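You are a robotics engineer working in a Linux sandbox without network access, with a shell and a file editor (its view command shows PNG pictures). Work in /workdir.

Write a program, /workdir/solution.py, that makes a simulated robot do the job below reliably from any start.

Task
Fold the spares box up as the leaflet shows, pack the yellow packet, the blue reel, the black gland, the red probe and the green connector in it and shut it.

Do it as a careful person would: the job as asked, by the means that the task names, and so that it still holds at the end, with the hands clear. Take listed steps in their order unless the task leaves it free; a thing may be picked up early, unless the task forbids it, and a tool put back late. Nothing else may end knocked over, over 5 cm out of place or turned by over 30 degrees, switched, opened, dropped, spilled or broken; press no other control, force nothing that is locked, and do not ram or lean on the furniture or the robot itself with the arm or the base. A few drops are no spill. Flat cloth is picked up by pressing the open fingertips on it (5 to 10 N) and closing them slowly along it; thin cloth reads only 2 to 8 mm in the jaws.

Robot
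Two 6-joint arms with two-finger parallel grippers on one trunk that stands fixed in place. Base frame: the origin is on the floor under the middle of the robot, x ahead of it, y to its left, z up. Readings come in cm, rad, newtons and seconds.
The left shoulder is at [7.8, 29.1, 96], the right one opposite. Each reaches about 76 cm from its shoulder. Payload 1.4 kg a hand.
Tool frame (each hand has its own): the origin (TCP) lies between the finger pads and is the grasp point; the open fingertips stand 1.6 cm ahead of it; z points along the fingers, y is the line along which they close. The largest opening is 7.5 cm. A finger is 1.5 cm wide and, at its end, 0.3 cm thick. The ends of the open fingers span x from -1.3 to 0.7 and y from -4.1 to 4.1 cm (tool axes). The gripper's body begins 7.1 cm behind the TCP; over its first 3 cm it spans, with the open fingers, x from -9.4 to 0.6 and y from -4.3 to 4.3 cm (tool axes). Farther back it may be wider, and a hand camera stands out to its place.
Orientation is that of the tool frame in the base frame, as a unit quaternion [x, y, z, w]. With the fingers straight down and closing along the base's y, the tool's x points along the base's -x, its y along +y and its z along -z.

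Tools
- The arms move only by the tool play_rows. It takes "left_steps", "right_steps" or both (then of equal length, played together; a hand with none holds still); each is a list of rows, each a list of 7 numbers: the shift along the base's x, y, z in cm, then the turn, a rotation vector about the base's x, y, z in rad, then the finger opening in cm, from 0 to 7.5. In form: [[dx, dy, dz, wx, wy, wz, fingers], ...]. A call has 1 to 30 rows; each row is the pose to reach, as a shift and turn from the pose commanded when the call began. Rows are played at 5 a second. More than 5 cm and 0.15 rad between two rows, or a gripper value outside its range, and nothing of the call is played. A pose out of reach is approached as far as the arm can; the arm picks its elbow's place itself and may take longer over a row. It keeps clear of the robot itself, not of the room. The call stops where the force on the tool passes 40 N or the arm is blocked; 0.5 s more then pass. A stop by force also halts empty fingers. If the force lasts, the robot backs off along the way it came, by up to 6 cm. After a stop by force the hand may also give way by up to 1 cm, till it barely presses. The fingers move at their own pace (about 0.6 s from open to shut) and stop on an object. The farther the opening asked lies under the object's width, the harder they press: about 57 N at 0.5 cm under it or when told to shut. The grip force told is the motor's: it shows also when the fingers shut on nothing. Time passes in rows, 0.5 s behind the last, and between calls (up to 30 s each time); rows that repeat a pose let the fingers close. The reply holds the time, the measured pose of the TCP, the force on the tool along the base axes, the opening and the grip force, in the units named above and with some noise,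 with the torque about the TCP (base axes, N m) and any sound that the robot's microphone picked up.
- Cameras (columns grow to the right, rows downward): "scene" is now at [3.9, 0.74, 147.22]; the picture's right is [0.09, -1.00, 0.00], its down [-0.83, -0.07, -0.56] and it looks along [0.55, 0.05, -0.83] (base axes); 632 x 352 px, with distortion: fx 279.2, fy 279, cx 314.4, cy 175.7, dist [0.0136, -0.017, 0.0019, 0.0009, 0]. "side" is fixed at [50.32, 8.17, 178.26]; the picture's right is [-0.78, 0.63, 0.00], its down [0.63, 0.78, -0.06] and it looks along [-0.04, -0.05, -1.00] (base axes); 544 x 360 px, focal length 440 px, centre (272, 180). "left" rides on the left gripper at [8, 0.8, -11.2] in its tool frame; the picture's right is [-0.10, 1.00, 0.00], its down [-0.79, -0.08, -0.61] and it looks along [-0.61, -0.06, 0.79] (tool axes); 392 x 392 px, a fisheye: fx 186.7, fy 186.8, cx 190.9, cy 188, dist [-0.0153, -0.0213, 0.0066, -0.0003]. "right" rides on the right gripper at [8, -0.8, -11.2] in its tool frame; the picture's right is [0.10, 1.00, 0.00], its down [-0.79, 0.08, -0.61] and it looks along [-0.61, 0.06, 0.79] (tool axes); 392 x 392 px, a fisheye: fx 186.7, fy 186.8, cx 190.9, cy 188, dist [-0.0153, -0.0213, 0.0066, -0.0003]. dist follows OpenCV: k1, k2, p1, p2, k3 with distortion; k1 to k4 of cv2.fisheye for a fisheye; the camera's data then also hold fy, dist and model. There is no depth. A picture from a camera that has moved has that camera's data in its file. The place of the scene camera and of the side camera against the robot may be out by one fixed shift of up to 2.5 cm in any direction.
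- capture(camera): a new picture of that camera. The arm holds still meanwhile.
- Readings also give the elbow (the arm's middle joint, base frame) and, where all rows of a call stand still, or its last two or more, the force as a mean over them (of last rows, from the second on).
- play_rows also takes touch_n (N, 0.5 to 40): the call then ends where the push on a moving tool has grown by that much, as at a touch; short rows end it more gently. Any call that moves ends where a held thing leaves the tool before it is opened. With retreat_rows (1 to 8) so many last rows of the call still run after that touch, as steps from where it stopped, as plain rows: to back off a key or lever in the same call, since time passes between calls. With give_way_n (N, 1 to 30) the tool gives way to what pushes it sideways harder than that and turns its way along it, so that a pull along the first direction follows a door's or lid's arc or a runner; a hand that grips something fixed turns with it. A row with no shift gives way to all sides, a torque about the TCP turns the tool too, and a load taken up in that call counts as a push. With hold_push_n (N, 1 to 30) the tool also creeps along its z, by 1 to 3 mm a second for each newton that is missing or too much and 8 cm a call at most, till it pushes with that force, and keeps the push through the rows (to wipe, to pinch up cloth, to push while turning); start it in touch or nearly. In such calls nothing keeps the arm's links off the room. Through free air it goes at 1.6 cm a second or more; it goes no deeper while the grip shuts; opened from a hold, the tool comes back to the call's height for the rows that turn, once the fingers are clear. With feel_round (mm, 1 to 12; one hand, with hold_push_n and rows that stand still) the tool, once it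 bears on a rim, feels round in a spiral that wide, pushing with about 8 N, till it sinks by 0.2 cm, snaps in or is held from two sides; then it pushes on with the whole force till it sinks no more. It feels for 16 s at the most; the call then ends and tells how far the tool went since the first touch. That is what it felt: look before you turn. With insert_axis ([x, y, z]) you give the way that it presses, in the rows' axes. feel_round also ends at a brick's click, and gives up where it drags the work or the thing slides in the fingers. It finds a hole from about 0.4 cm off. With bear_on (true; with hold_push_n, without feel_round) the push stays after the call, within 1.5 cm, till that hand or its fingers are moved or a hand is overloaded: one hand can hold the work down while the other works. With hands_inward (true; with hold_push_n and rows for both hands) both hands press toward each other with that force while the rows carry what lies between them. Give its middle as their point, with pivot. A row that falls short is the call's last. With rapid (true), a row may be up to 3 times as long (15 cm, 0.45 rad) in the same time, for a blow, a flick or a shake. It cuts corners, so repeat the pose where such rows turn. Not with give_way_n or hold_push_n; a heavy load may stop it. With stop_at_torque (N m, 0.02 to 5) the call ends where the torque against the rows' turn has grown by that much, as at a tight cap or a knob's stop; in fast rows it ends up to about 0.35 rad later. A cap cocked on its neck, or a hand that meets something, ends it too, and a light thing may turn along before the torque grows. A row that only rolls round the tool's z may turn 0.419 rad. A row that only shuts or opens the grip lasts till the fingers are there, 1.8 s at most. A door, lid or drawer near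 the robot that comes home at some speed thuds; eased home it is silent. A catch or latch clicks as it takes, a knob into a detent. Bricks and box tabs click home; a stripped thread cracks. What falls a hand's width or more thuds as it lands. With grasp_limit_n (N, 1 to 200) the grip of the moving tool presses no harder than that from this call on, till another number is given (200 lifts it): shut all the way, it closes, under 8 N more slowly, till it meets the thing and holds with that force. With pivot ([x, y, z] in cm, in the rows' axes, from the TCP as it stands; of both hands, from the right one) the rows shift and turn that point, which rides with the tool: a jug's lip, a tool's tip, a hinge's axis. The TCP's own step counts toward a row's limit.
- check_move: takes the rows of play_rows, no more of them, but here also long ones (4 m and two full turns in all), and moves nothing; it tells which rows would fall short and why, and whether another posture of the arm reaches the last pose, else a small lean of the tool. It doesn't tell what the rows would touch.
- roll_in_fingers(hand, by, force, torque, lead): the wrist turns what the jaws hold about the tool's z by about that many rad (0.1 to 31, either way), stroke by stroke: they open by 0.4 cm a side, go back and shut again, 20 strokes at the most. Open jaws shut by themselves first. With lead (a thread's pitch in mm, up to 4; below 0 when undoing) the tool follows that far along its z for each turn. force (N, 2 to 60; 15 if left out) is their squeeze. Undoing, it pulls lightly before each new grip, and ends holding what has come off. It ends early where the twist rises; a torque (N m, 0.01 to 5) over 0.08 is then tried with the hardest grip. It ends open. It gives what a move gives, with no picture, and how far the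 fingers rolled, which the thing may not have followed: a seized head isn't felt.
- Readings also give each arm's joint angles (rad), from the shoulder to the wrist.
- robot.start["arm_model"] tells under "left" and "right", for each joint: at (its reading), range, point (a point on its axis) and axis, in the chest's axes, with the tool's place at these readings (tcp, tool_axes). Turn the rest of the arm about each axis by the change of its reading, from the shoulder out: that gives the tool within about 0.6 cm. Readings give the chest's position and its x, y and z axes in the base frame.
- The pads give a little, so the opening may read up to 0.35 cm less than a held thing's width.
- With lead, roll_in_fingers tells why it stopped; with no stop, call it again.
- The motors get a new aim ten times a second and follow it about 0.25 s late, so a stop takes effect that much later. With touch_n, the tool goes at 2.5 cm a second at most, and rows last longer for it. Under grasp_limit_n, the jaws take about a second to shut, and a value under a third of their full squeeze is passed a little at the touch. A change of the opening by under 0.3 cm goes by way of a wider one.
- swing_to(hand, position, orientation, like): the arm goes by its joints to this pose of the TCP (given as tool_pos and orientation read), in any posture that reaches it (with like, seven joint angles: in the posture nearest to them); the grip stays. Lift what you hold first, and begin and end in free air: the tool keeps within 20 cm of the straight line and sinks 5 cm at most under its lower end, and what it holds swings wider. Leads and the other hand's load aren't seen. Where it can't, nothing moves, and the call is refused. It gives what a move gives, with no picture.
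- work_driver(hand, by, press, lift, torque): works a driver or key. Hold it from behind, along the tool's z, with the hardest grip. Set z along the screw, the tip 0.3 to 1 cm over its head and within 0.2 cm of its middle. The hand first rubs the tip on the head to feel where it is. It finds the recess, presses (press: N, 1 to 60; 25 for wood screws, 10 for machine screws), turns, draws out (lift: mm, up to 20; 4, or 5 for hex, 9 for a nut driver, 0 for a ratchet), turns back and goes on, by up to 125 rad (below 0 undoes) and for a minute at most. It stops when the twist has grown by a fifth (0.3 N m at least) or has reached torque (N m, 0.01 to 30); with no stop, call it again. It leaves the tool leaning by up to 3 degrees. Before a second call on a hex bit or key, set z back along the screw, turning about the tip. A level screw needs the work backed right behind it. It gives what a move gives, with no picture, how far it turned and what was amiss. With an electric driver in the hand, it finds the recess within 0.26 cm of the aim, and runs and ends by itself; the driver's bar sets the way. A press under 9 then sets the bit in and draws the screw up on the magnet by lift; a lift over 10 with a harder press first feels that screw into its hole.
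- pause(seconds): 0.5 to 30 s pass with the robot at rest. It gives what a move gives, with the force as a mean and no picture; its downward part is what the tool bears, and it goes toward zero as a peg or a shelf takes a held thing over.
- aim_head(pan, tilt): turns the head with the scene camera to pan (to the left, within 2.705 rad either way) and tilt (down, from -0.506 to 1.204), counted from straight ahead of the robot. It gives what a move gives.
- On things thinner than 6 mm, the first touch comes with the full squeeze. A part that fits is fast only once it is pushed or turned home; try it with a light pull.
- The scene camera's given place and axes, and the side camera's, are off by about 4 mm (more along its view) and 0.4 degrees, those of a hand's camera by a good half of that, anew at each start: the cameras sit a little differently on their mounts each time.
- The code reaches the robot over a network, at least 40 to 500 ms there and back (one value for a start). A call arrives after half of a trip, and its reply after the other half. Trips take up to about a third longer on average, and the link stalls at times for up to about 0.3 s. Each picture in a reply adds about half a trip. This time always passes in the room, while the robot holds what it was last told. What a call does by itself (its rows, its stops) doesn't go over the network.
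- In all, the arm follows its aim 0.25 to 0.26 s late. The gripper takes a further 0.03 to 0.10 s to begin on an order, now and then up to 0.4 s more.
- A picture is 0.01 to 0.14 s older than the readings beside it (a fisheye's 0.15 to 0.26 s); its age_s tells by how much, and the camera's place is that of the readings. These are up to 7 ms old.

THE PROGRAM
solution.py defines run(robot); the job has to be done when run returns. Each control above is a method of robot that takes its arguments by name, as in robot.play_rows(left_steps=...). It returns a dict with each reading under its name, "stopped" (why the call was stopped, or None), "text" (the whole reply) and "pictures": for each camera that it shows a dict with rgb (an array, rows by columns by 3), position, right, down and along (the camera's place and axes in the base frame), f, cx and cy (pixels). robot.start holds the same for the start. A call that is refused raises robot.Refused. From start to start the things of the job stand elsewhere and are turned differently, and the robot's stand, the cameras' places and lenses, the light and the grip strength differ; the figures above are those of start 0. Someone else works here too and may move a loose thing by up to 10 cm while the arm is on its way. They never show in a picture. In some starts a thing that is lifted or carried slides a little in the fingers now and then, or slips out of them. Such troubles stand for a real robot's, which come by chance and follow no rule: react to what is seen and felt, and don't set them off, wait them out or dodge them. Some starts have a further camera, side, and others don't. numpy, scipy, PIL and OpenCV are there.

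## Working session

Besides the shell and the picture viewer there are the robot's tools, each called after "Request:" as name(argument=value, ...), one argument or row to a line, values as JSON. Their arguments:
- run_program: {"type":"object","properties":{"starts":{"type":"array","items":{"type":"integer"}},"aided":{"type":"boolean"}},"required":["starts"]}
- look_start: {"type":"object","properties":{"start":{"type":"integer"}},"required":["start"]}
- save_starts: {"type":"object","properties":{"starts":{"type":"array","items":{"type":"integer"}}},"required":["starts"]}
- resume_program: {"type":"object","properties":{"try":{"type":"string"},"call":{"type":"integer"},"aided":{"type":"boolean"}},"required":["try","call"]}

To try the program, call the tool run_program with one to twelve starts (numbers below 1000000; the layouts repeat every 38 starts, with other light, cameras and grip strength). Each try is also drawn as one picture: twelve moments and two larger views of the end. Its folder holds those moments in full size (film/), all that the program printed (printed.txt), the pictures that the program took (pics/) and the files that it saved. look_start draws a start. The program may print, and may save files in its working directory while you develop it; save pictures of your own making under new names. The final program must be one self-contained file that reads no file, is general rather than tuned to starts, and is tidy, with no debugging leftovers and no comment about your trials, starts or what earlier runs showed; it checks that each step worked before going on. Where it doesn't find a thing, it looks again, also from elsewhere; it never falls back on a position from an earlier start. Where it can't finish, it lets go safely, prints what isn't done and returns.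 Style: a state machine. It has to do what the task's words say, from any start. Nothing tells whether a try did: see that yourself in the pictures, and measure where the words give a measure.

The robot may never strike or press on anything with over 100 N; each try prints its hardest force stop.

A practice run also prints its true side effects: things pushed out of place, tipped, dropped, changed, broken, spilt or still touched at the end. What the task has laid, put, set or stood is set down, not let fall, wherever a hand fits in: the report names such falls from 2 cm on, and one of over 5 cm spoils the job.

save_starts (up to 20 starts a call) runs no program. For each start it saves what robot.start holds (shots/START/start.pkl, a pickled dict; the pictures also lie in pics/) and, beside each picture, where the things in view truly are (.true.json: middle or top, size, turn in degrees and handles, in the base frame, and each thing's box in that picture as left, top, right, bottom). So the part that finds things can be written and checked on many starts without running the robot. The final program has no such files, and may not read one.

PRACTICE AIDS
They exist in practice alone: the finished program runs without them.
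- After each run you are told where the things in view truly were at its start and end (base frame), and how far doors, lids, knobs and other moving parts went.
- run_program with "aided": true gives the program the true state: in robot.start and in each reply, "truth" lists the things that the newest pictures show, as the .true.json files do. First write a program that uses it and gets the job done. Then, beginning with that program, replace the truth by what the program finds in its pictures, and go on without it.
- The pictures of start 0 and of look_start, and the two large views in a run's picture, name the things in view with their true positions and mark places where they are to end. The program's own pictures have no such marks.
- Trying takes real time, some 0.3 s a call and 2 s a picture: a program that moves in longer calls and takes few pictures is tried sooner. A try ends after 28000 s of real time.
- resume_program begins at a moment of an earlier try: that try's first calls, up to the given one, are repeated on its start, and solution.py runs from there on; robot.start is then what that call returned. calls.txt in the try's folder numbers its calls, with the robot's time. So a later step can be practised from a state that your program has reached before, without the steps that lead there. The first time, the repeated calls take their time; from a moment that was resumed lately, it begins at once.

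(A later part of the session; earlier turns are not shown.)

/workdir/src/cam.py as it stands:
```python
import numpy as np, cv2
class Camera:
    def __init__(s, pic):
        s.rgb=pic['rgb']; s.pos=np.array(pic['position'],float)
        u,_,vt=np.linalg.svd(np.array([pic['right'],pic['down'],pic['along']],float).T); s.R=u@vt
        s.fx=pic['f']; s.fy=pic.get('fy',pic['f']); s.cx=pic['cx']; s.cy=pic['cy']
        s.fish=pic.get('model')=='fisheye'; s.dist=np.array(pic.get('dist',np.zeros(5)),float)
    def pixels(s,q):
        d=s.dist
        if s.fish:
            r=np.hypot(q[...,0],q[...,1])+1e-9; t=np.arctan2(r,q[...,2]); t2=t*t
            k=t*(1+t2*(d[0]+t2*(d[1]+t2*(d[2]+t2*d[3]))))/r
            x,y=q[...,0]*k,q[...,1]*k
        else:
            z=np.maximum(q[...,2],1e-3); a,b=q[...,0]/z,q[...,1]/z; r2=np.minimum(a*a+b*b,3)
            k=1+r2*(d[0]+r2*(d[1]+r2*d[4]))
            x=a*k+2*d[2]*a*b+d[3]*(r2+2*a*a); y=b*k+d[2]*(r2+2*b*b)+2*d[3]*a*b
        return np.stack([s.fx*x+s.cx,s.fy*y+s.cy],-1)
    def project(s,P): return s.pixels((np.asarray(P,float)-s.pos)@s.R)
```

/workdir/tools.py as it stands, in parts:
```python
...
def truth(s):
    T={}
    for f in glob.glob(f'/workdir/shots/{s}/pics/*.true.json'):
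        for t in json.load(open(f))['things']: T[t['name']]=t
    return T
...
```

```bash
cd /workdir && cat src/geo.py src/rig.py
```

```text
import numpy as np, cv2
from scipy.spatial.transform import Rotation as Rot
X_,Y_,Z_=np.eye(3)
def V(*a): return np.array(a,float)
def unit(v): return np.asarray(v,float)/np.linalg.norm(v)
def turn(axis,deg): return Rot.from_rotvec(unit(axis)*np.radians(deg)).as_matrix()
def rotvec(R): return Rot.from_matrix(R).as_rotvec()
def expm(w): return Rot.from_rotvec(w).as_matrix()
def frame(R=None,p=(0,0,0)):
    T=np.eye(4); T[:3,3]=p
    if R is not None: T[:3,:3]=R
    return T
def inv(T): return frame(T[:3,:3].T,-T[:3,:3].T@T[:3,3])
def app(T,P): return np.asarray(P,float)@T[:3,:3].T+T[:3,3]
def about(p,axis,deg):
    R=turn(axis,deg); p=np.asarray(p,float); return frame(R,p-R@p)
def blend(A,B,t): return frame(expm(rotvec(B[:3,:3]@A[:3,:3].T)*t)@A[:3,:3],A[:3,3]+(B[:3,3]-A[:3,3])*t)
def axes(z,y):
    z=unit(z); y=unit(y-z*np.dot(y,z)); return np.array([np.cross(y,z),y,z]).T
class Kin:
    def __init__(s,m,chest):
        k=[0,1,3,4,5,6]
        s.at=np.array(m['at'])[k]; s.rng=np.array(m['range'])[k]
        s.pt=app(chest,np.array(m['point'])[k]); s.ax=np.array([unit(a) for a in np.array(m['axis'])[k]])@chest[:3,:3].T
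        u,_,vt=np.linalg.svd(np.array(m['tool_axes']).T); s.T0=chest@frame(u@vt,m['tcp'])
        s.K=[np.cross(np.eye(3),a) for a in s.ax]
    def fk(s,q,full=False):
        R=np.eye(3); p=np.zeros(3); P=[];A=[]
        for i in range(6):
            P.append(R@s.pt[i]+p); A.append(R@s.ax[i])
            d=q[i]-s.at[i]; K=s.K[i]; Ri=np.eye(3)+np.sin(d)*K+(1-np.cos(d))*K@K
            p=p+R@(s.pt[i]-Ri@s.pt[i]); R=R@Ri
        T=frame(R,p)@s.T0
        if not full: return T
        P=np.array(P);A=np.array(A)
        return T,np.vstack([np.cross(A,T[:3,3]-P).T,A.T]),P
    def ik(s,T,q=None):
        q=(s.at if q is None else q).copy(); W=V(1,1,1,20,20,20)
        for _ in range(40):
            C,J,_=s.fk(q,True); e=np.r_[T[:3,3]-C[:3,3],rotvec(T[:3,:3]@C[:3,:3].T)]*W
            if np.linalg.norm(e)<0.01: break
            J=J*W[:,None]; d=np.linalg.solve(J.T@J+0.3*np.eye(6),J.T@e)
            q=np.clip(q+d*min(1,0.4/np.abs(d).max()),s.rng[:,0],s.rng[:,1])
        return q,np.linalg.norm(e)
SIDE={'left':1,'right':-1}
LOW=V(-2.583,-1.536,0.035,-1.536,0.035,-2.059); HIGH=V(3.019,2.059,3.054,1.536,3.107,2.059)
def aik(h,T):
    "closed form; T (...,4,4) -> q (...,6), margin in cm"
    sg=SIDE[h]; x,z,p=T[...,:3,0],T[...,:3,2],T[...,:3,3]
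    W=p-16.63*z-4.4*x-V(6,30*sg,96); az=np.arctan2(W[...,1],W[...,0]); c,s=np.cos(az),np.sin(az)
    zr,zt=z[...,0]*c+z[...,1]*s,z[...,1]*c-z[...,0]*s
    phi=np.arctan2(-z[...,2],zr); phi=np.where(phi<-np.pi/2,phi+2*np.pi,phi)
    r=np.hypot(W[...,0],W[...,1])-2-7.4*np.cos(phi); v=W[...,2]+7.4*np.sin(phi); d=np.hypot(r,v)
    bend=np.arccos(np.clip((d*d-26.4**2-25.22**2)/(2*26.4*25.22),-1,1))
    q2=np.pi/2-np.arctan2(v,r)-np.arctan2(25.22*np.sin(bend),26.4+25.22*np.cos(bend)); q3=bend+0.2402
    n=np.stack([np.sin(phi)*c,np.sin(phi)*s,np.cos(phi)],-1)
    q6=-sg*np.arctan2((T[...,:3,1]*n).sum(-1),-(x*n).sum(-1))
    q=np.stack([-sg*az,q2,q3,phi+np.pi/2-q2-q3,np.pi/2+sg*np.arcsin(np.clip(zt,-1,1)),q6],-1)
    return q,np.minimum(51.62-d,15*np.minimum(q-LOW,HIGH-q).min(-1))
import numpy as np, pickle, os
from geo import *
from cam import *
np.set_printoptions(precision=2,suppress=True,linewidth=170)
KQ=V(80,80,80,10,10,10)
FLEX=np.radians([.15,.04,.06,.48,.48,.48])
TIP=V(.15,0,1.58)
OTHER={'left':'right','right':'left'}
def place(p,R,at=TIP): return frame(R,np.asarray(p,float)-R@at)
def lean(az,tilt=0,roll=0,side=0):
    return turn(Z_,az)@turn(Y_,-tilt)@turn(X_,side)@turn(Z_,roll)@np.diag([-1.,1,-1])
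def sind(a): return np.sin(np.radians(a))
def cosd(a): return np.cos(np.radians(a))
class Way:
    def __init__(s,T=None,gap=None,push=None,at=TIP): s.T,s.gap,s.push,s.at=T,gap,push,at
def way(p,R,gap=None,push=None,at=TIP): return Way(place(p,R,at),gap,push,at)
BODY=np.array([[x,y,z] for x in (-9.4,.6) for y in (-4.3,4.3) for z in (-7.1,-10)]+[[-4.4+3*a,3*b,-16.6] for a,b in ((1,0),(-1,0),(0,1),(0,-1))])
class Arm:
    def __init__(s,rig,name,model):
        s.rig,s.name=rig,name; s.kin=Kin(model,frame(None,(0,0,96))); s.dq=np.zeros(6); s.mount=np.eye(4); s.trim=np.zeros(6)
        s.cmd=s.read(); s.grip=min(7.5,s.gap)
    def get(s,k): return s.rig.st[s.name+'_'+k]
    @property
    def gap(s): return s.get('finger_gap')
    def read(s): return frame(Rot.from_quat(s.get('orientation')).as_matrix(),s.get('tool_pos'))
    def joints(s,T): return aik(s.name,inv(s.base)@T)[0]
    def offset(s,T,d):
        q=aik(s.name,T)[0]; return s.kin.fk(q+d)@inv(s.kin.fk(q))@T
    def error(s,q,push=np.zeros(3),at=TIP):
        T,J,P=s.kin.fk(q,True); A=J[3:].T
        loads=[(1,(P[1]+P[2])/2,-14.7*Z_),(2,(P[2]+P[3])/2,-9.8*Z_),(3,P[4],-7.8*Z_),(5,app(T,(-3,0,-10)),-8.8*Z_),(5,app(T,at),-push)]
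        tq=sum((A*np.cross(p-P,F)).sum(1)*(np.arange(6)<=j) for j,p,F in loads)/100
        return s.dq+FLEX*tq
    def pose(s,push=np.zeros(3)):
        T=s.read(); return s.base@s.offset(T,s.error(aik(s.name,T)[0],push))
    def point(s,at=TIP,push=np.zeros(3)): return app(s.pose(push),at)
    def aim(s,w):
        d=s.trim-s.error(s.joints(w.T),np.zeros(3) if w.push is None else w.push,w.at)
        if w.push is not None:
            J=s.kin.fk(s.joints(w.T),True)[1]; d=d+J.T@np.r_[w.push,np.cross(w.T[:3,:3]@w.at,w.push)]/100/KQ
        return s.offset(inv(s.base)@w.T,d)
    def margin(s,ways):
        T=inv(s.base)@np.array([w.T for w in ways]); q,m=aik(s.name,T); m=np.minimum(m,15*np.minimum(q-s.dq-LOW,HIGH-q+s.dq).min(-1))
        P=np.einsum('nij,kj->nki',T[:,:3,:3],BODY)+T[:,None,:3,3]
        m=np.minimum(m,np.maximum(P[...,0]-16.5,P[...,2]-90).min(-1))
        return m.min()
    def go(s,*ways,**kw): return s.rig.move({s:ways},**kw)
    def settle(s,w,**kw):
        s.go(w,hold=1,**kw); s.trim=np.clip(s.trim+s.joints(w.T)-s.joints(s.pose()),-.03,.03); s.go(w,hold=1)
    def travel(s,w,height=86):
        s.trim=np.zeros(6)
        def raised(T):
            return frame(None,(0,0,max(0,height-app(T,TIP)[2])))@T
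        def near(T):
            for k in range(12):
                if s.margin([Way(T)])>.7: break
                d=unit(V(6,30*SIDE[s.name],0)-T[:3,3]*V(1,1,0))
                T=frame(expm(np.cross(Z_,d)*.05),T[:3,3])@frame(T[:3,:3])
            return T
        A,B=near(raised(s.pose())),near(raised(w.T)); a,b=s.joints(A),s.joints(B); n=int(np.abs(a-b).max()/.25)+1
        mid=[]
        for t in np.arange(1,n)/n:
            T=s.base@s.kin.fk(a+(b-a)*t); mid.append(Way(near(raised(T))))
        return s.go(Way(A),*mid,Way(B,w.gap),w,step=4,rot=.14)
class Rig:
    def __init__(s,robot,key):
        s.r=robot; s.st=dict(robot.start); s.T={}; s.take(robot.start)
        m=robot.start.get('arm_model') or pickle.load(open('/workdir/shots/0/start.pkl','rb'))['arm_model']
        s.left,s.right=[Arm(s,h,m[h]) for h in ('left','right')]; s.arms=(s.left,s.right)
        dq,mount,base=pickle.load(open('/workdir/cal/%s.pkl'%key,'rb'))
        for a in s.arms: a.dq,a.mount,a.base=dq[a.name],mount[a.name],base[a.name]
        if robot.start['clock']>0:
            r=robot.play_rows(left_steps=[[0,0,0,0,0,0,s.left.grip]],right_steps=[[0,0,0,0,0,0,s.right.grip]]); s.take(r)
    def take(s,r):
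        s.st.update(r); s.fresh=set()
        for t in r.get('truth',[]): s.T[t['name']]=t; s.fresh.add(t['name'])
        return r
    def move(s,paths,step=3.0,rot=0.13,hold=0,**kw):
        seq={a:[] for a in paths}; cur={a:(a.cmd,a.grip) for a in paths}
        for k in range(max(map(len,paths.values()))):
            nxt={}
            for a,p in paths.items():
                w=p[min(k,len(p)-1)]; nxt[a]=(cur[a][0] if w.T is None else a.aim(w),cur[a][1] if w.gap is None else w.gap)
            n=int(max(max(np.linalg.norm(nxt[a][0][:3,3]-cur[a][0][:3,3])/step,np.linalg.norm(rotvec(nxt[a][0][:3,:3]@cur[a][0][:3,:3].T))/rot) for a in paths)-1e-6)+1
            for a in paths: seq[a]+=[(blend(cur[a][0],nxt[a][0],i/n),nxt[a][1]) for i in range(1,n+1)]
            cur=nxt
        for a in seq: seq[a]+=seq[a][-1:]*hold
        for i in range(0,len(seq[a]),30):
            rows={a.name+'_steps':[[*map(float,T[:3,3]-a.cmd[:3,3]),*map(float,rotvec(T[:3,:3]@a.cmd[:3,:3].T)),float(np.clip(g,0,7.5))] for T,g in q[i:i+30]] for a,q in seq.items()}
            r=s.take(s.r.play_rows(**rows,**kw))
            for a,q in seq.items(): a.cmd,a.grip=q[i:i+30][-1]
            odd=[k+': '+str(v) for k,v in r.items() if 'reach' in k or 'sound' in k or 'hear' in k or 'micro' in k]
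            if odd: print('  !',odd)
            if r['stopped'] or any('reach' in k for k in r):
                if r['stopped'] and 'touch_n' not in kw: print('  stopped:',r['stopped'])
                for a in seq: a.cmd=a.read()
                return False
        return True
    def snap(s,c): return s.take(s.r.capture(camera=c))['pictures'][c]
    def box(s):
        b=s.T['spares box']; yaw=b['yaw']; c=V(*b['centre']); e=[]
        for n,Y in (('lid flap',25.57),('lid',12.27),('inner wall',-12.93)):
            t=s.T.get('spares box '+n)
            if t and t['name'] in s.fresh:
                d=turn(Z_,-yaw)@(V(*t['pivot'])-c)
                if abs(d[1]-Y)<.3: e.append((-d[0]/Y,Y*Y))
        if e: yaw+=np.clip(np.degrees(sum(a*w for a,w in e)/(60+sum(w for a,w in e))),-.5,.5)
        return frame(turn(Z_,yaw),(c[0],c[1],72.0))
    def now(s,n): return s.T['spares box '+n]['now']
    def angles(s):
        b=s.T['spares box']
        return ' '.join('%s=%.0f'%(''.join(w[0] for w in n.split()[2:]).upper(),t['now']) for n,t in sorted(s.T.items()) if 'now' in t and n in s.fresh and abs(t['now'])>1.5)+' box %s %s t%s'%(b['centre'],b['yaw'],b['tilt'])
    def watch(s,*names):
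        for c in ('side','scene','left','right'):
            if all('spares box '+n in s.fresh for n in names): return
            s.snap(c)
```

```bash
cd /workdir && cat src/ops.py src/cam.py src/blank.py tools.py
```

```text
from rig import *
class Crease:
    def __init__(s,g,arms,name,hinge,out,L,along=(0,),top=53):
        s.g,s.arms,s.name,s.hinge,s.out,s.L,s.along,s.top=g,arms,name,V(*hinge,0),V(*out,0),L,along,top
        best=-99
        for arm in arms:
            for s.u in along:
                for s.sg in (1,-1):
                    for s.lean in (0,-10,10,-20):
                        s.locate(); m=arm.margin([s.W(a,L+1 if a<30 else 2,0,z,-.4) for a,z in ((-3.5,5),(-3.5,.3),(25,.3),(top,.3),(top,3))])
                        v=min(m,2)-abs(s.lean)*.03-abs(s.u)*.05
                        if v>best: best=v; pick=(arm,s.u,s.sg,s.lean,m)
        s.arm,s.u,s.sg,s.lean,m=pick; s.locate(); print(name,s.arm.name,pick[1:])
    def locate(s):
        B=s.g.box(); s.H=app(B,s.hinge+np.cross(Z_,s.out)*s.u); s.o=B[:3,:3]@s.out
    def R(s,a): return axes(s.o*sind(a)-Z_*cosd(a),s.sg*s.o)@turn(Y_,s.lean*max(a,0)/s.top)
    def at(s,gap): return V(.15-.55*np.sign(s.lean),-s.sg*(gap/2+.15),1.58)
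    def W(s,a,gap,F=0,z=.28,x=-.4,cmd=None):
        return way(s.H+s.o*x+Z_*z,s.R(a),gap if cmd is None else cmd,-Z_*F,s.at(gap))
    def rep(s,t,F=0):
        p=s.arm.point(s.at(s.arm.gap),-Z_*F)-s.H; y=s.arm.pose(-Z_*F)[:3,1]*s.sg
        print(' %s(%.2f %.2f a%.0f g%.2f f%.0f)>%.0f'%(t,p@s.o,p[2],np.degrees(np.arcsin(y[2])),s.arm.gap,s.arm.get('finger_force'),s.g.now(s.name)),end='')
    def stroke(s,tilt,th=0,first=False):
        W=s.W; arm=s.arm; s.locate(); w=s.L+1.2; a0=-3.5 if th<25 else 0; x=-.3
        if first: arm.travel(W(a0,w,0,6,x))
        arm.go(W(a0,w,0,6,x),W(a0,w,0,3.5,x)); arm.settle(W(a0,w,0,1.3,x)); s.g.watch(s.name)
        arm.go(W(a0,w,0,1,x),W(a0,w,0,-.3,x),hold=1,step=.4); s.rep('touch',arm.get('force')[2])
        p=arm.point(s.at(w),-Z_*arm.get('force')[2]); s.H[2]=p[2]-.28; x=(p-s.H)@s.o
        arm.go(W(a0,w,14,x=x),step=.6)
        arm.go(W(a0,s.L*cosd(th)+.2,14,x=x,cmd=0),hold=3+int(th/15),grasp_limit_n=7); s.rep('grip',14); w=arm.gap
        arm.go(W(a0*.7,w,22,x=x,cmd=0)); arm.go(W(a0*.7,w,22,x=x,cmd=0),hold=1,grasp_limit_n=12); w=arm.gap
        arm.go(*[W(a,w,22-a/5,x=x,cmd=0) for a in np.linspace(0,tilt,4)[1:]],rot=.1); s.rep('up',12)
        if arm.gap<s.L*.7:
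            arm.go(W(tilt,arm.gap*.5,12,x=x,cmd=0),hold=3,grasp_limit_n=25); s.rep('squeeze',12)
        w=arm.gap; held=arm.get('finger_force')>3 and w>.12; arm.trim=np.zeros(6)
        arm.go(W(tilt,w+.4,3),W(tilt,w+2,0,.9,-.3),W(tilt,w+2,0,3,-2),W(tilt*.5,w+2,0,7,-2),hold=1); print(' rest',s.g.now(s.name))
        return tilt+np.degrees(np.arccos(min(1,max(0,w+.3*(w>1)-.25*(w<=1))/s.L))) if held else 0
    def set(s,goal=130):
        th=0
        for k in range(6):
            peak=s.stroke(s.top,th,k==0)
            if peak>goal: return True
            th=max(th,.57*peak-12)
def drag(g,x,y,yaw):
    B=g.box(); G=frame(turn(Z_,yaw),(x,y,72)); ends=sorted([V(0,-10,.28),V(0,18,.28)],key=lambda p:-app(B,p)[1]); R={}; P={}
    for arm,p in zip(g.arms,ends):
        def make(tilt):
            d=app(B,p)+app(G,p)-2*V(6,30*SIDE[arm.name],0); return [way(app(T,p)+Z_*z,lean(np.degrees(np.arctan2(d[1],d[0])),tilt),0) for T in (B,G) for z in (5,0)]
        W=make(*choose(arm,make,[(t,) for t in (0,10,20,30)],2)); R[arm]=W[0].T[:3,:3]; P[arm]=p; arm.travel(W[0])
    def both(T,z,F=0,drag=0,**kw): g.move({a:[way(app(t,P[a])+Z_*z,R[a],0,-Z_*F+drag*F*unit(app(G,P[a])-app(B,P[a]))) for t in T] for a in g.arms},**kw)
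    both([B],1); both([B],-.5,step=.4,grasp_limit_n=200); both([B],0,8,step=.6)
    both([blend(B,G,t) for t in np.linspace(0,1,5)[1:]],0,8,.35,step=1.2); both([G],0,8); both([G],0,0,step=.6); both([G],6)
    print('drag',g.angles())
def park(g,*arms):
    for a in arms or g.arms: a.travel(way((30,30*SIDE[a.name],92),lean(0)))
def choose(arm,make,options,cap=2.5):
    "first option with the best margin"
    best=max(options,key=lambda o:min(cap,arm.margin(make(*o)))); m=arm.margin(make(*best))
    print('  choose',arm.name,best,'%.1f'%m); return best
def hold(g,arm,p,tilt=30,F=25):
    "press the shut fingertips on the card at p (box frame), leaning away from the other hand"
    B=g.box(); P=app(B,p); away=B[:3,1]*np.sign(B[1,1])*SIDE[arm.name]; z=-Z_*cosd(tilt)-away*sind(tilt)
    def make(roll):
        R=axes(z,np.cross(Z_,away))@turn(Z_,roll); return [way(P+away*2+Z_*8,R,0),way(P+Z_*.8,R,0),way(P,R,0,-Z_*F)]
    W=make(*choose(arm,make,[(r,) for r in (90,-90,60,-60,120,-120,0,180)]))
    arm.travel(W[0]); arm.go(W[1],hold=1); arm.go(Way(frame(None,-Z_*.5)@W[2].T),step=.4); arm.go(W[2],hold=1,step=.4,grasp_limit_n=200); print('  hold',arm.get('force'),app(inv(B),arm.point()))
    return W
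def ear(g,arm,sx,sy,top=145,r=4.2,h=3.0):
    B=g.box(); name='%s %s ear'%('right' if sx>0 else 'left','back' if sy>0 else 'front'); side=name.split()[0]+' side'; g.watch(side,name)
    th=g.now(side)
    def pt(f,r,n,th=90):
        d=V(-sx*sind(f),sy*cosd(f),0); N=V(sx*cosd(f),sy*sind(f),0)
        return app(B,V(sx*(9.15+h*cosd(th)),sy*6.83,h)+d*r+N*n)
    def make(az,tilt):
        rad=pt(70,r,0)-V(6,30*SIDE[arm.name],0); rad[2]=0
        R=turn(np.cross(rad,Z_),tilt)@lean(az*SIDE[arm.name])
        W=[way(pt(0,r,2,th)+Z_*4,R,0),way(pt(0,r,2,th),R,0)]+[way(pt(f,r,.7),R,0) for f in np.linspace(0,top,11)]
        return W+[way(pt(f,r,.9),R,0) for f in np.linspace(top,70,5)[1:]]+[way(pt(70,r,1.2)+Z_*4,R,0)]
    W=make(*choose(arm,make,[(a,t) for t in (0,8,16,24) for a in (70,55,40)],1.5))
    arm.travel(W[0]); arm.go(W[1]); g.watch(side,name)
    for w in (W[2:6],W[6:9],W[9:13]):
        arm.go(*w,step=1.2,hold=1); print('  ',g.angles(),arm.get('force'))
    arm.go(*W[13:],step=1.5); print(name,g.angles())
import numpy as np, cv2
class Camera:
    def __init__(s, pic):
        s.rgb=pic['rgb']; s.pos=np.array(pic['position'],float)
        u,_,vt=np.linalg.svd(np.array([pic['right'],pic['down'],pic['along']],float).T); s.R=u@vt
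        s.fx=pic['f']; s.fy=pic.get('fy',pic['f']); s.cx=pic['cx']; s.cy=pic['cy']
        s.fish=pic.get('model')=='fisheye'; s.dist=np.array(pic.get('dist',np.zeros(5)),float)
    def pixels(s,q):
        d=s.dist
        if s.fish:
            r=np.hypot(q[...,0],q[...,1])+1e-9; t=np.arctan2(r,q[...,2]); t2=t*t
            k=t*(1+t2*(d[0]+t2*(d[1]+t2*(d[2]+t2*d[3]))))/r
            x,y=q[...,0]*k,q[...,1]*k
        else:
            z=np.maximum(q[...,2],1e-3); a,b=q[...,0]/z,q[...,1]/z; r2=np.minimum(a*a+b*b,3)
            k=1+r2*(d[0]+r2*(d[1]+r2*d[4]))
            x=a*k+2*d[2]*a*b+d[3]*(r2+2*a*a); y=b*k+d[2]*(r2+2*b*b)+2*d[3]*a*b
        return np.stack([s.fx*x+s.cx,s.fy*y+s.cy],-1)
    def project(s,P): return s.pixels((np.asarray(P,float)-s.pos)@s.R)
import numpy as np, cv2
from geo import *
from cam import *
HALF=[(0,-17.85),(3.3,-17.85),(3.6,-18.15),(6.6,-18.15),(6.9,-17.85),(8.55,-17.85),(8.85,-12.9),(8.85,-12.3),(9.2,-12.3),None,
      (9.6,-12.8),(13.1,-12.8),(14.05,-11.0),(14.05,-6.83),(14.25,-6.83),(14.25,6.83),(14.05,6.83),(14.05,10.9),(13.1,12.7),(9.6,12.7),None,
      (8.8,13.15),(9.7,13.35),(10.5,13.9),(11.5,15.1),(12.95,17.7),(12.95,23.3),(8.8,24.85),None,(8.15,25.7),(7.0,29.9),(0,29.9)]
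def outline(step=0.5,half=HALF):
    P=[];N=[];I=[]
    for sx in (1,-1):
        for k,(a,b) in enumerate(zip(half,half[1:])):
            if a is None or b is None: continue
            a=V(*a);b=V(*b);L=np.linalg.norm(b-a)
            if L<0.9: continue
            t=(b-a)/L;n=max(1,int((L-0.5)/step))
            for u in (np.arange(n)+.5)/n:
                p=a+t*(0.25+u*(L-.5)); P.append([sx*p[0],p[1],0]); N.append([sx*t[1],-t[0],0]); I.append(k)
    return np.array(P),np.array(N),np.array(I)
OP,ON,OI=outline()
def sample(img,uv):
    sh=uv.shape[:-1]; uv=uv.reshape(-1,sh[-1],2).astype(np.float32)
    return cv2.remap(img,uv[...,0]-0.5,uv[...,1]-0.5,cv2.INTER_LINEAR,borderMode=cv2.BORDER_CONSTANT).reshape(sh+img.shape[2:])
def fit_flat(cam,B,ranges=(25,14,8,4,3,2.5),prior=None):
    img=cv2.GaussianBlur(cam.rgb[...,0].astype(np.float32),(0,0),0.6)
    white=np.percentile(img[img>10],92); B=B.copy()
    for rg in ranges:
        eye=app(inv(B),cam.pos); P=OP.copy(); P[:,2]=np.where(((eye-P)*ON).sum(1)>0,0.0,0.28)
        uv=cam.project(app(B,P)); tg=cam.project(app(B,P+np.cross(Z_,ON)*.05))-uv
        n=np.stack([tg[:,1],-tg[:,0]],1); n/=np.linalg.norm(n,axis=1)[:,None]+1e-9
        n*=np.sign(((cam.project(app(B,P+ON*.05))-uv)*n).sum(1))[:,None]
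        t=np.arange(-rg-3,rg+3.01,.25); S=sample(img,uv[:,None]+t[None,:,None]*n[:,None])
        G=(S[:,8:-16]-S[:,16:-8]); inner=S[:,2:-22]; outer=S[:,22:-2]; tt=t[12:-12]
        G=G*(inner>0.6*white)*(outer>0.2*white)*(inner>1.2*outer)
        k=(G*np.exp(-.5*(tt/rg)**2)).argmax(1); r=np.arange(len(k)); ok=(G[r,k]>0.1*white)&(k>0)&(k<len(tt)-1)
        w=np.maximum(G-0.5*G[r,k][:,None],0)*(np.abs(tt-tt[k][:,None])<1.6); off=(w*tt).sum(1)/(w.sum(1)+1e-9)
        if ok.sum()<20: return B,0,None
        goal=uv+n*off[:,None]
        for it in range(5):
            f=lambda d:((cam.project(app(B@frame(expm(d[3:]),d[:3]),P))-goal)*n).sum(1)[ok]
            e=f(np.zeros(6)); J=np.stack([(f(np.eye(6)[i]*1e-4)-e)/1e-4 for i in range(6)],1)
            w=1/(1+(e/max(.4,rg/(3+it*2)))**2)
            H=J.T@(J*w[:,None])+np.diag([1,1,1,300,300,300.])*(rg*rg/20)
            d=-np.linalg.solve(H,J.T@(w*e)); B=B@frame(expm(d[3:]),d[:3])
    e=((cam.project(app(B,P))-goal)*n).sum(1)
    px=np.abs(((cam.project(app(B,P+ON*.05))-cam.project(app(B,P)))*n).sum(1))/.05
    return B,int((ok&(np.abs(e)<.8)).sum()),dict(e=e,ok=ok,goal=goal,P=P,cm=-e/px)
import pickle, json, numpy as np, cv2, glob
def start(s): return pickle.load(open(f'/workdir/shots/{s}/start.pkl','rb'))
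def truth(s):
    T={}
    for f in glob.glob(f'/workdir/shots/{s}/pics/*.true.json'):
        for t in json.load(open(f))['things']: T[t['name']]=t
    return T
def save(name,rgb,scale=1):
    if scale!=1: rgb=cv2.resize(rgb,None,fx=scale,fy=scale,interpolation=cv2.INTER_CUBIC)
    cv2.imwrite(f'/workdir/v/{name}.png',cv2.cvtColor(np.ascontiguousarray(rgb),cv2.COLOR_RGB2BGR))
def grid(ims,cols):
    h=max(i.shape[0] for i in ims); w=max(i.shape[1] for i in ims)
    rows=(len(ims)+cols-1)//cols
    G=np.zeros((rows*h,cols*w,3),np.uint8)
    for k,i in enumerate(ims):
        G[k//cols*h:k//cols*h+i.shape[0],k%cols*w:k%cols*w+i.shape[1]]=i
    return G
def label(im,t):
    im=np.ascontiguousarray(im).copy(); cv2.putText(im,str(t),(4,16),0,0.55,(0,0,0),3); cv2.putText(im,str(t),(4,16),0,0.55,(255,255,0),1); return im
def rd(p): return cv2.cvtColor(cv2.imread(p),cv2.COLOR_BGR2RGB)
def pic(p):
    d=json.load(open(p[:-4]+'.json')); d={k:(np.array(v) if isinstance(v,list) else v) for k,v in d.items()}; d['rgb']=rd(p); return d
def last(): return sorted(glob.glob('/workdir/runs/*'))[-1]
```

View /workdir/start0/pics/000_side.png

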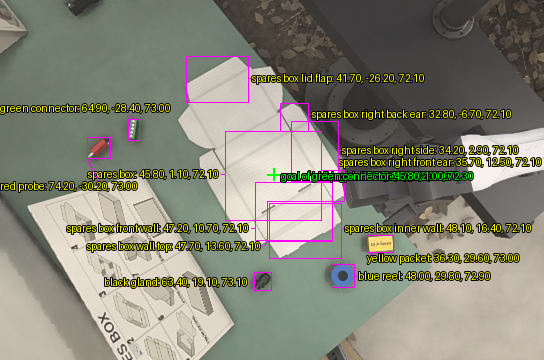

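```bash
cd /workdir && ls runs/033_start33 runs/033_start33/film runs/033_start33/pics | head -60; ls v; python3 -c "
from tools import *
import json
T=truth(33)
for k,v in T.items(): print(json.dumps(v))
"; cat an9.py an11.py
```

```text
runs/033_start33:
calls.txt
film
film.png
pics
printed.txt
solution.py

runs/033_start33/film:
00_0s.png
01_18s.png
02_44s.png
03_63s.png
04_79s.png
05_102s.png
06_122s.png
07_153s.png
08_182s.png
09_210s.png
10_250s.png
11_275s.png

runs/033_start33/pics:
000_left.json
000_left.png
000_right.json
000_right.png
000_scene.json
000_scene.png
000_side.json
000_side.png
144_side.json
144_side.png
145_scene.json
145_scene.png
146_left.json
146_left.png
147_right.json
147_right.png
155_side.json
155_side.png
156_scene.json
156_scene.png
157_left.json
157_left.png
158_right.json
158_right.png
181_side.json
181_side.png
182_scene.json
182_scene.png
183_left.json
183_left.png
184_right.json
184_right.png
195_side.json
195_side.png
a.png
g0.png
g12.png
g24.png
g36.png
s0.png
s0leaf.png
s0side.png
{"name": "spares box", "centre": [39.9, 2.1, 72.1], "size": [18.3, 14.3, 0.3], "yaw": -176.0, "tilt": 0, "foot_top_z": [72.0, 72.3], "box": [94, 105, 171, 182]}
{"name": "yellow packet", "centre": [37.2, 27.1, 73.0], "size": [5.6, 3.4, 2.0], "yaw": 24.0, "tilt": 0, "foot_top_z": [72.0, 74.0], "box": [226, 117, 250, 145]}
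{"name": "spares box inside", "top": [39.9, 1.9, 72.3], "size": [15.6, 10.6], "yaw": -176.0}
{"name": "blue reel", "centre": [60.2, 26.9, 72.9], "size": [5.2, 5.2, 1.8], "yaw": -42.0, "tilt": 0, "foot_top_z": [72.0, 73.8], "box": [223, 197, 241, 214]}
{"name": "black gland", "centre": [33.8, 36.4, 73.1], "size": [2.6, 4.2, 2.3], "yaw": 178.0, "tilt": 0, "foot_top_z": [72.0, 74.3], "box": [266, 112, 285, 125]}
{"name": "red probe", "centre": [52.7, -43.5, 73.0], "size": [2.3, 6.6, 2.0], "yaw": 3.0, "tilt": 0, "foot_top_z": [72.0, 74.0], "box": [30, 195, 41, 203]}
{"name": "green connector", "centre": [60.2, -18.3, 73.0], "size": [4.7, 1.5, 2.1], "yaw": -63.0, "tilt": 0, "foot_top_z": [72.0, 74.1], "box": [85, 207, 98, 220]}
{"name": "surge arrester socket", "centre": [37.0, -58.5, 74.3], "size": [3.6, 8.2, 4.6], "yaw": -83.0, "tilt": 0, "foot_top_z": [72.0, 76.6], "box": [-10, 155, 9, 183]}
{"name": "black plug-in fuse", "centre": [35.0, -66.0, 73.1], "size": [1.6, 4.4, 2.2], "yaw": -86.0, "tilt": 0, "foot_top_z": [72.0, 74.2], "box": [-12, 161, -3, 174]}
{"name": "black fuse holder", "centre": [50.0, -60.5, 75.1], "size": [1.8, 7.8, 6.2], "yaw": -94.0, "tilt": 0, "foot_top_z": [72.0, 78.2], "box": [4, 186, 18, 208]}
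{"name": "red fuse holder", "centre": [50.0, -66.5, 75.1], "size": [1.8, 7.8, 6.2], "yaw": -85.0, "tilt": 0, "foot_top_z": [72.0, 78.2], "box": [-2, 187, 8, 207]}
{"name": "red plug-in fuse", "centre": [35.0, -72.0, 73.1], "size": [1.6, 4.4, 2.2], "yaw": -98.0, "tilt": 0, "foot_top_z": [72.0, 74.2], "box": [-12, 165, -8, 175]}
{"name": "spares box right front ear", "centre": [27.5, 11.0, 72.1], "handles": [[27.8, 13.3, 72.1]], "moves": "turns", "axis": [1.0, 0.07, 0.0], "pivot": [27.7, 8.1, 72.1], "now": -0.0, "shut_open": [90.0, 0.0], "box": [148, 81, 180, 106]}
{"name": "spares box inner wall", "centre": [38.8, 17.5, 72.1], "handles": [[38.7, 19.2, 72.1]], "moves": "turns", "axis": [1.0, 0.07, 0.0], "pivot": [39.0, 15.0, 72.1], "now": -0.0, "shut_open": [90.0, 0.0], "box": [180, 101, 211, 171]}
{"name": "spares box wall top", "centre": [39.0, 14.7, 72.1], "moves": "turns", "axis": [1.0, 0.07, 0.0], "pivot": [39.0, 14.3, 72.1], "now": -0.0, "shut_open": [90.0, 0.0], "box": [177, 102, 192, 172]}
{"name": "spares box front wall", "centre": [39.2, 11.8, 72.1], "moves": "turns", "axis": [1.0, 0.07, 0.0], "pivot": [39.4, 9.3, 72.1], "now": -0.0, "shut_open": [90.0, 0.0], "box": [153, 101, 190, 176]}
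import sys; sys.path.insert(0,'src')
from tools import *; from blank import *; from rig import *
from scipy.optimize import least_squares
run=sys.argv[1]; st=int(sys.argv[2]); S=start(st); b=truth(st)['spares box']
B=frame(turn(Z_,b['yaw']),(*b['centre'][:2],72)); OUT={}
for h in ('left','right'):
    k=Kin(S['arm_model'][h],frame(None,(0,0,96)))
    c=Camera(S['pictures'][h]); M=inv(frame(Rot.from_quat(S[h+'_orientation']).as_matrix(),S[h+'_tool_pos']))@frame(c.R,c.pos)
    D=[]
    for f in sorted(glob.glob('runs/%s/pics/*%s.png'%(run,h)))[1:]:
        c=Camera(pic(f)); B1,n,dg=fit_flat(c,B)
        if n<90: continue
        ok=dg['ok']&(np.abs(dg['e'])<1.2)
        P=dg['P'][ok]; uv=c.project(app(B1,P)); tg=c.project(app(B1,P+np.cross(Z_,ON[ok])*.05))-uv
        n=np.stack([tg[:,1],-tg[:,0]],1); n/=np.linalg.norm(n,axis=1)[:,None]; n*=np.sign(((c.project(app(B1,P+ON[ok]*.05))-uv)*n).sum(1))[:,None]
        T=frame(c.R,c.pos)@inv(M); q=aik(h,T)[0]
        ff=lambda d:((c.pixels(app(inv(frame(c.R,c.pos))@T@frame(expm(-d[3:6]/57.3),-d[:3])@inv(T)@B1,P))-dg['goal'][ok])*n).sum(1)+d[6]
        J=np.stack([(ff(np.eye(7)[i]*1e-3)-ff(np.zeros(7)))/1e-3 for i in range(7)],1)
        D.append(dict(q=q,T=T,true=B@inv(B1)@T,J=J,e=ff(np.zeros(7)),f=f))
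    OUT[h]=(k,D); print(h,len(D),np.mean([d['e'].std() for d in D]))
pickle.dump(OUT,open('cal/views_%d.pkl'%st,'wb'))
import sys; sys.path.insert(0,'src')
from tools import *; from rig import *
OUT=pickle.load(open('cal/views_%s.pkl'%sys.argv[1],'rb')); DQ={};MO={};BA={}
for h,(k,D) in OUT.items():
  for name,pb,pt,pl in (('base+tilt',1.5,1,1e-3),):
    a=Arm.__new__(Arm); a.kin=k; a.dq=np.zeros(6); As=[];ys=[]
    for d in D:
        T,J,P=k.fk(d['q'],True); R=T[:3,:3]; Jt=np.vstack([R.T@J[:3]/57.3,R.T@J[3:]]); E=inv(d['T'])@d['true']
        y=np.r_[E[:3,3],rotvec(E[:3,:3])*57.3]-Jt@a.error(d['q'])*57.3
        p=T[:3,3]-P[0]; Jb=np.vstack([np.c_[R.T,R.T@np.cross(X_,p)/57.3,R.T@np.cross(Y_,p)/57.3],np.c_[np.zeros((3,3)),R.T[:,:2]]])
        Jl=np.vstack([R.T@np.array([unit(P[2]-P[1]),unit(P[3]-P[2]),np.cross(J[3:,3],J[3:,4]),J[3:,1],unit(P[1]-P[0])]).T,np.zeros((3,5))])
        As.append(np.c_[d['J'][:,:6]@np.hstack([Jt,np.eye(6),Jb,Jl]),d['J'][:,6]]); ys.append(d['J'][:,:6]@y-d['e'])
    A=np.vstack(As); y=np.concatenate(ys); pr=np.r_[1,1,1,2.5,2.5,2.5,.3,.3,.4,.3,.3,.3,[pb]*3,[pt]*2,[pl]*5,1]
    x=np.linalg.solve(A.T@A+np.diag(1/pr**2),A.T@y); print(h,name,'%.3f'%(A@x-y).std(),x[:6],x[6:9],x[12:17],x[17:])
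    DQ[h]=x[:6]/57.3; MO[h]=frame(expm(x[9:12]/57.3),x[6:9]); BA[h]=frame(None,P[0]+x[12:15])@frame(expm(V(x[15],x[16],0)/57.3))@frame(None,-P[0])
pickle.dump((DQ,MO,BA),open('cal/%s.pkl'%sys.argv[1],'wb'))
```

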